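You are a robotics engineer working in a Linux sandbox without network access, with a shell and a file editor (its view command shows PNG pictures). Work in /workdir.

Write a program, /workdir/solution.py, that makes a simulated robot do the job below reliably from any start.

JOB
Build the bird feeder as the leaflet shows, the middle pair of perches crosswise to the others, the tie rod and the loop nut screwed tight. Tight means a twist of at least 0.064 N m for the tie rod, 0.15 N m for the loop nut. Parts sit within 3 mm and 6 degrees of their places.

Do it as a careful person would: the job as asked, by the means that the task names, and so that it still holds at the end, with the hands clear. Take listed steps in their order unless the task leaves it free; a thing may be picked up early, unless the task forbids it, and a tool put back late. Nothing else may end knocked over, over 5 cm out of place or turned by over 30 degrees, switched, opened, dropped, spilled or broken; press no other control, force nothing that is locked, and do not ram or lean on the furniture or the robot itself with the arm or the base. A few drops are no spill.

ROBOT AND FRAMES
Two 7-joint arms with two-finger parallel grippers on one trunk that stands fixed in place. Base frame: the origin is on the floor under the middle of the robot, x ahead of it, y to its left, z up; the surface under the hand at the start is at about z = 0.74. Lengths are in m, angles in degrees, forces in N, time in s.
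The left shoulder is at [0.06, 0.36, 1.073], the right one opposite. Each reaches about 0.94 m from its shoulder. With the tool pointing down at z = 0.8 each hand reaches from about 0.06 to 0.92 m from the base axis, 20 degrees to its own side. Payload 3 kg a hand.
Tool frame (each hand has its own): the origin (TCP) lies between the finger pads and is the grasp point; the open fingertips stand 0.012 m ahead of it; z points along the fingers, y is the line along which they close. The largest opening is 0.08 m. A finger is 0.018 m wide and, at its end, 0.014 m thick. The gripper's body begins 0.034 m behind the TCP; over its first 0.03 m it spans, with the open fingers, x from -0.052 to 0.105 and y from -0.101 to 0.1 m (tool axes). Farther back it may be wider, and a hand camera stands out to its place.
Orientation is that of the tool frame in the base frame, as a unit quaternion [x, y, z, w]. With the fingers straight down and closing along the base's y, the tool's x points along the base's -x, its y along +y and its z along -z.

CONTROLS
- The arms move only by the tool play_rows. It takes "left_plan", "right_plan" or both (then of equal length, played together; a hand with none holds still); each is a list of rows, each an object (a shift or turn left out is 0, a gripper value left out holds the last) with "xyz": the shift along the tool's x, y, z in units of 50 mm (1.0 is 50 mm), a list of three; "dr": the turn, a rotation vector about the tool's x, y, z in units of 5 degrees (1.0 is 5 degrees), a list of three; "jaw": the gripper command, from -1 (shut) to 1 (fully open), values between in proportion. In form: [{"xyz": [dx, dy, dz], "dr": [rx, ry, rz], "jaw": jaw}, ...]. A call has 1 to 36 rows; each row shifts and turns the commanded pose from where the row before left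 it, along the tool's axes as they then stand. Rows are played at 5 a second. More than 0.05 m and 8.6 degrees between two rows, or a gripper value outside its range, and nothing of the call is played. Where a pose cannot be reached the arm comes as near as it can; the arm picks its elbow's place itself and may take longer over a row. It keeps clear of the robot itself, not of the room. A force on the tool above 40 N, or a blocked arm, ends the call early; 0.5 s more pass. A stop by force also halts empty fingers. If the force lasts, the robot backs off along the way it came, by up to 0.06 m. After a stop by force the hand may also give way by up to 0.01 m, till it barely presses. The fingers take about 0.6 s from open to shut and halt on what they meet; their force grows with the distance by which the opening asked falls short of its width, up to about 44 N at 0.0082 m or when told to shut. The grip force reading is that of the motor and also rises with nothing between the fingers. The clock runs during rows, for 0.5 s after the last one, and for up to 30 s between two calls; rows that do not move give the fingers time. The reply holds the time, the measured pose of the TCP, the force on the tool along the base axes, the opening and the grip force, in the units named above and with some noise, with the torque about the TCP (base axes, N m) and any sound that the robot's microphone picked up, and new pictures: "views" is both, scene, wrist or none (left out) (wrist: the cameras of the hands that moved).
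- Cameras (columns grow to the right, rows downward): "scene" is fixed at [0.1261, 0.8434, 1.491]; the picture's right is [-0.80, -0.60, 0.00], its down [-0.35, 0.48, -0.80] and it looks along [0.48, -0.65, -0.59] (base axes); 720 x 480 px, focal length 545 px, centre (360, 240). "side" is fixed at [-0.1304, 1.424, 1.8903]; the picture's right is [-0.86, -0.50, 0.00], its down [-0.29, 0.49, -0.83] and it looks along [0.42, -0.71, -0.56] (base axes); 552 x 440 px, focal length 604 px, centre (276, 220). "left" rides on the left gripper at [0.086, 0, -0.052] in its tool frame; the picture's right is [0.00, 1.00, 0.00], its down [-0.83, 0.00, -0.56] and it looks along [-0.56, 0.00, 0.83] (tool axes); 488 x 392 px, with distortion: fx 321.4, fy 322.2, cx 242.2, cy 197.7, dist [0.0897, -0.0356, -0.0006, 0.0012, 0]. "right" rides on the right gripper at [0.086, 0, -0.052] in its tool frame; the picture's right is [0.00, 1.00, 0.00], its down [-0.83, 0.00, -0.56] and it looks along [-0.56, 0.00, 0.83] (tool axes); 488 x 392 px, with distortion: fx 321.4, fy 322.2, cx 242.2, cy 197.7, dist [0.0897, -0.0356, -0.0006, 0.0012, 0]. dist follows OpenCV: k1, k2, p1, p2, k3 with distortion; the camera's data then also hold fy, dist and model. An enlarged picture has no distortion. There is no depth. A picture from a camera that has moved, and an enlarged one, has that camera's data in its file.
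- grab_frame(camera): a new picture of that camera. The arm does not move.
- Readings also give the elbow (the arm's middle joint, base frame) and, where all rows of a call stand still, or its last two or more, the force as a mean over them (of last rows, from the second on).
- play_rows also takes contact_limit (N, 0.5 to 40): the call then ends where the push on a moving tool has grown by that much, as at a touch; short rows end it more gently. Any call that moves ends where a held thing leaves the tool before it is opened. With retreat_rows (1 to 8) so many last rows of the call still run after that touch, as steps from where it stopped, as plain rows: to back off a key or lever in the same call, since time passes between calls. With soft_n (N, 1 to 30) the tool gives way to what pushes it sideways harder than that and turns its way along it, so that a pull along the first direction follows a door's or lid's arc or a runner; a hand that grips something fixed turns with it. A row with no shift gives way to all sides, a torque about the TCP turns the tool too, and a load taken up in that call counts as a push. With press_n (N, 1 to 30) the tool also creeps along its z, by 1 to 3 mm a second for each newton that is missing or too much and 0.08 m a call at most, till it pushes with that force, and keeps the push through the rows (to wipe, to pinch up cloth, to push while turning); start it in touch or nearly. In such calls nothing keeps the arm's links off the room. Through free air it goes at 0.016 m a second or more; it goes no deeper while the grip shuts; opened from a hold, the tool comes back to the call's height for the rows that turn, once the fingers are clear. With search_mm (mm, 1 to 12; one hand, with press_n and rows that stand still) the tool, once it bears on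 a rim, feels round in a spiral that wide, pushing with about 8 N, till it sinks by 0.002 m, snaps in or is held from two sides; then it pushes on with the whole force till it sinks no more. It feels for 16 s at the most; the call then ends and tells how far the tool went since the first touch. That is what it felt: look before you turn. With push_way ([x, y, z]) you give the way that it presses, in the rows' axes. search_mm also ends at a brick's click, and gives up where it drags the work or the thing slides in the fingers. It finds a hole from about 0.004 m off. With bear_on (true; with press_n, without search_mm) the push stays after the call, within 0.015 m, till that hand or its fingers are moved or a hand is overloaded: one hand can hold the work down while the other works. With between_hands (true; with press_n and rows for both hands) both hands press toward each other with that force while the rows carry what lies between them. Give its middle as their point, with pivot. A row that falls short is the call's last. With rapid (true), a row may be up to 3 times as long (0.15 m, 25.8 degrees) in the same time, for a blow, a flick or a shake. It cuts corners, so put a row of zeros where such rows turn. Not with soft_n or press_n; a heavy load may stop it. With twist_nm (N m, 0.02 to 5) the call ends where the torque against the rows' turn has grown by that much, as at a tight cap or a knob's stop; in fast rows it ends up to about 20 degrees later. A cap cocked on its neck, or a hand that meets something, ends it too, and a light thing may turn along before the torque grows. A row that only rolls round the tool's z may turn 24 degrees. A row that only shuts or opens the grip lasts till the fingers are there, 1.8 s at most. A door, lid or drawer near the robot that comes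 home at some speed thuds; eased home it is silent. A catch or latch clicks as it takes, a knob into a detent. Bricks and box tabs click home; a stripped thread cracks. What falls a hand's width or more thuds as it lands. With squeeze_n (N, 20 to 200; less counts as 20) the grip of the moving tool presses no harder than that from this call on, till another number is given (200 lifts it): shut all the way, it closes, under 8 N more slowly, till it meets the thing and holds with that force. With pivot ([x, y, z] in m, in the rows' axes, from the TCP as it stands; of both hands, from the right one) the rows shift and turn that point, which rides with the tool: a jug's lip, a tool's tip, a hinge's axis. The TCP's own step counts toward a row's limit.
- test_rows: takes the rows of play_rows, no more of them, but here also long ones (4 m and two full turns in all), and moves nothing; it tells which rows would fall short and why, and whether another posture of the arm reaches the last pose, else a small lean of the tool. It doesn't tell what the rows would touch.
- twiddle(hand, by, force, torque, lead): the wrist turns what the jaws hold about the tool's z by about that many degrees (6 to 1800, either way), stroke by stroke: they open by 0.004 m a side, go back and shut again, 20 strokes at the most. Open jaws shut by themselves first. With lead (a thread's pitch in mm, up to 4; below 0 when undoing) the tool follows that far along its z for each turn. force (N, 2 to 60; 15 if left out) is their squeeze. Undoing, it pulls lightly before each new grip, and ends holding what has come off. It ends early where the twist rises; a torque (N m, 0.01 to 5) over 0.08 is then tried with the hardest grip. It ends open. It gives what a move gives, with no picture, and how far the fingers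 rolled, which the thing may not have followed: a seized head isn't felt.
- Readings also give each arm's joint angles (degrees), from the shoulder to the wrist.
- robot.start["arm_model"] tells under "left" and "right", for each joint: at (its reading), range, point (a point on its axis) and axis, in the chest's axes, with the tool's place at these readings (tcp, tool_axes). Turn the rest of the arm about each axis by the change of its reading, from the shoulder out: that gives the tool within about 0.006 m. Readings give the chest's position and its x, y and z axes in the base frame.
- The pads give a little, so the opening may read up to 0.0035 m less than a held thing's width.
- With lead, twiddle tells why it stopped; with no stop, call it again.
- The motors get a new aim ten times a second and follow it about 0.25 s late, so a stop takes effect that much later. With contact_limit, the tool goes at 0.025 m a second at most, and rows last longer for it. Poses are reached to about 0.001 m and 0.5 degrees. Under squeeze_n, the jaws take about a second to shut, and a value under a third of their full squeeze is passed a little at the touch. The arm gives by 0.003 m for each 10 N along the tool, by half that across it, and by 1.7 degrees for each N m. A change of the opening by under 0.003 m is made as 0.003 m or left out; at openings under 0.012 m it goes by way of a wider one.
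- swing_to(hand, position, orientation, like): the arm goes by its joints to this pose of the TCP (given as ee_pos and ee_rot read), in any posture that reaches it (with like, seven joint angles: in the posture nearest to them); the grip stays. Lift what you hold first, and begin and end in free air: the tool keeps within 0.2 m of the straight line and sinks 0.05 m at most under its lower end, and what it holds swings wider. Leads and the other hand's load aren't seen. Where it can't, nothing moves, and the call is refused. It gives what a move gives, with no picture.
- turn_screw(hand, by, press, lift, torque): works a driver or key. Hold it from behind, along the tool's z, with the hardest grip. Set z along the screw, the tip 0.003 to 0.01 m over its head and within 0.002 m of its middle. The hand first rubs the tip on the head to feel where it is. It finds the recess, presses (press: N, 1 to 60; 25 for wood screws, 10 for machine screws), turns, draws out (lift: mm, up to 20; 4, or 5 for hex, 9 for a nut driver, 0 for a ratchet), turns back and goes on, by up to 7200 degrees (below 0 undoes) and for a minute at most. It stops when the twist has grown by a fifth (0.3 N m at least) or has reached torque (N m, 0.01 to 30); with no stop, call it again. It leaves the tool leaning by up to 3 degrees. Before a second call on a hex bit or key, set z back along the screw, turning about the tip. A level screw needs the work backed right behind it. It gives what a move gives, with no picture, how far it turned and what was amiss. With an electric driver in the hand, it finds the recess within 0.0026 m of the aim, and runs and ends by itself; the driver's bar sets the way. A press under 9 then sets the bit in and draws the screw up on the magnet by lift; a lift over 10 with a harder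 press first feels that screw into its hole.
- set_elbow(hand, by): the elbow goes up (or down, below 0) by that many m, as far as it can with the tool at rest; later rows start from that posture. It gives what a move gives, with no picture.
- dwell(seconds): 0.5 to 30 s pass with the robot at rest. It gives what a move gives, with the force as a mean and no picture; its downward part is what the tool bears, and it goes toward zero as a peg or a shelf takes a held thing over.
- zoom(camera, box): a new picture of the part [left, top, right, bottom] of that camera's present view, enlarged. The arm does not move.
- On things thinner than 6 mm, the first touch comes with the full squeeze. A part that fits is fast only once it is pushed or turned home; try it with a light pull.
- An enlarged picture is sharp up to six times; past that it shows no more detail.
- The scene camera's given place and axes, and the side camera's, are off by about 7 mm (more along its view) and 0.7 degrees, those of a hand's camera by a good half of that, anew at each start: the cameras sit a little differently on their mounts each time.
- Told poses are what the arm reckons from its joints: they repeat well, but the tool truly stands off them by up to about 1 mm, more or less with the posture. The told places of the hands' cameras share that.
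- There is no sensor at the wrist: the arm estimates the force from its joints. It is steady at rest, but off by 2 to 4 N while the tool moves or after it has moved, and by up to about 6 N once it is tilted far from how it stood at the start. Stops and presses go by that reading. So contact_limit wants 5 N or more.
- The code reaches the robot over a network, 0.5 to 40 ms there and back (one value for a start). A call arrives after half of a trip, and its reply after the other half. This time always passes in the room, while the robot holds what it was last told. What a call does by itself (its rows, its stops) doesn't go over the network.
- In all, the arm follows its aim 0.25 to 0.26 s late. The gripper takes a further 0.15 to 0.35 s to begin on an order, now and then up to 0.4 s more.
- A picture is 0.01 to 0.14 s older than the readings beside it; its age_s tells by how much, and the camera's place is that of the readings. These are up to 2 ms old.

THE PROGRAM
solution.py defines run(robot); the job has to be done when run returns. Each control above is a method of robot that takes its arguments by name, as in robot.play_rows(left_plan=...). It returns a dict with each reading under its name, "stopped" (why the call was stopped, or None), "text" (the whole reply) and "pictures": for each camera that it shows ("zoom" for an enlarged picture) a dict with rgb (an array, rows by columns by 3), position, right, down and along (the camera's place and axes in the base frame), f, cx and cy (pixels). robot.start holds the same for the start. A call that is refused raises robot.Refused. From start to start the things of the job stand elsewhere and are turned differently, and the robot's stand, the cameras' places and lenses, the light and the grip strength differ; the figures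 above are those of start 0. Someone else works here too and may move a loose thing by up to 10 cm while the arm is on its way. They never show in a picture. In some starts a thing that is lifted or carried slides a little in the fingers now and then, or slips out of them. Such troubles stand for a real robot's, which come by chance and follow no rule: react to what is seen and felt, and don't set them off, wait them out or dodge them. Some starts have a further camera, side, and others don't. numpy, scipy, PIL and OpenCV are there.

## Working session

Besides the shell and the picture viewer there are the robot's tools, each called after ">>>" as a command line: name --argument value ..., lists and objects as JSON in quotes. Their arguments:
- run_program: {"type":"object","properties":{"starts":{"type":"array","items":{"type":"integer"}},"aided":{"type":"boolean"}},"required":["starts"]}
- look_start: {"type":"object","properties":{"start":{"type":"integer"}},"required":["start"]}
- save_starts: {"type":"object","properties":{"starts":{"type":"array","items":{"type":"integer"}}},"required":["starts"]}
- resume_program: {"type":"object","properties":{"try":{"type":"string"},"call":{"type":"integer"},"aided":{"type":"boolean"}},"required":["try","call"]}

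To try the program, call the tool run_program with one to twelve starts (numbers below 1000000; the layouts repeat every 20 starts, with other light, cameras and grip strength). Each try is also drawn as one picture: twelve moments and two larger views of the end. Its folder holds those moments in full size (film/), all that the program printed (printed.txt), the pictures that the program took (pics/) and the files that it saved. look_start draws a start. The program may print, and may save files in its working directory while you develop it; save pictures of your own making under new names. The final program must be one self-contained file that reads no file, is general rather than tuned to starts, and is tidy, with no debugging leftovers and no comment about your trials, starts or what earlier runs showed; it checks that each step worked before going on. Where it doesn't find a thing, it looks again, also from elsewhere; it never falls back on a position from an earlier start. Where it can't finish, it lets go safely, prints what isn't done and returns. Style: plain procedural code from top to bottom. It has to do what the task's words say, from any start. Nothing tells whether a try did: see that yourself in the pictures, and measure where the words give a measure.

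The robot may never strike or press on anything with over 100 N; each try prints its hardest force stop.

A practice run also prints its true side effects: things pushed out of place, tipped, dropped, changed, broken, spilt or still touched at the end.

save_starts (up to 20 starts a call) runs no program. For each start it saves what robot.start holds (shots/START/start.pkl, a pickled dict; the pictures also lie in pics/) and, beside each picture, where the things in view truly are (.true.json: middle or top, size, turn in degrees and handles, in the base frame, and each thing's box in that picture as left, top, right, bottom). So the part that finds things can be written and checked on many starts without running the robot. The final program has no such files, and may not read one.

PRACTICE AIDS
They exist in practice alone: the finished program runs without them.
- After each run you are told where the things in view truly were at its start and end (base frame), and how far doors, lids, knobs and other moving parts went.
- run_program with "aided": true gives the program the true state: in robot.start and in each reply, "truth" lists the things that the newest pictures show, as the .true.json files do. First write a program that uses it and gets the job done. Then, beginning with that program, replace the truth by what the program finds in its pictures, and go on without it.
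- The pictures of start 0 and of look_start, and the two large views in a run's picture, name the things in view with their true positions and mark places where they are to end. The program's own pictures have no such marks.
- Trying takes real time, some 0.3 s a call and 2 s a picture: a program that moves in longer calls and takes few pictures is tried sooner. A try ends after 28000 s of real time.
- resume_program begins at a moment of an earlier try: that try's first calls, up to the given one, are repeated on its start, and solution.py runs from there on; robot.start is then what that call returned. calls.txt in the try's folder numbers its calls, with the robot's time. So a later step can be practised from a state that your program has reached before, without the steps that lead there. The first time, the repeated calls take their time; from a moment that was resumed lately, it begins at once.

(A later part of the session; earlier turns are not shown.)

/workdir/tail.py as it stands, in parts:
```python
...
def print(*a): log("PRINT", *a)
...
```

```bash
cd /workdir && md5sum solution.py good_a757.py && wc -l solution.py && python -c "import ast;ast.parse(open('solution.py').read());print('ok')" && grep -n -i -E "open\(|truth|\.pkl|imwrite|\.save\(|debug|trial" solution.py; ls
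```

```text
a75752f826c4c3109ef98fb20a3b9aaa  solution.py
a75752f826c4c3109ef98fb20a3b9aaa  good_a757.py
2717 solution.py
ok
__pycache__
build.sh
bundle.py
d_arms.py
d_aside.py
d_cock.py
d_cross.py
d_drop.py
d_exp.py
d_nut.py
d_rack.py
d_rod.py
d_scatter.py
d_sw.py
d_way.py
dev.py
dims.py
e1.py
e10.py
e2.py
e3.py
e30.py
e31.py
e32.py
e33.py
e34.py
e40.py
e41.py
e42.py
e50.py
e51.py
e52.py
e53.py
e54.py
e55.py
e56.py
e60.py
e61.py
e62.py
e63.py
e64.py
e65.py
ed.py
ends.py
good_4270.py
good_6688.py
good_a757.py
kin0.py
lg.sh
lib0.py
lp.py
meas.py
mk.py
mont.py
ov.py
ov.sh
pics
runs
sheet.py
shots
solution.py
src
start0
t1.py
t10.py
t11.py
t12.py
t13.py
t13o.py
t14.py
t15.py
t16.py
t17.py
t18.py
t19.py
t2.py
t20.py
t21.py
t22.py
t23.py
t24.py
t25.py
t26.py
t27.py
t28.py
t29.py
t3.py
t30.py
t31.py
t32.py
t33.py
t34.py
t35.py
t36.py
t4.py
t40.py
t41.py
t42.py
t43.py
t44.py
t45.py
t46.py
t47.py
t48.py
t49.py
t5.py
t50.py
t51.py
t52.py
t53.py
t54.py
t6.py
t60.py
t61.py
t62.py
t63.py
t64.py
t65.py
t66.py
t7.py
t70.py
t71.py
t72.py
t73.py
t74.py
t75.py
t76.py
t77.py
t78.py
t79.py
t8.py
t80.py
t81.py
t82.py
t83.py
t84.py
t85.py
t86.py
t9.py
tail.py
v
vw.py
```

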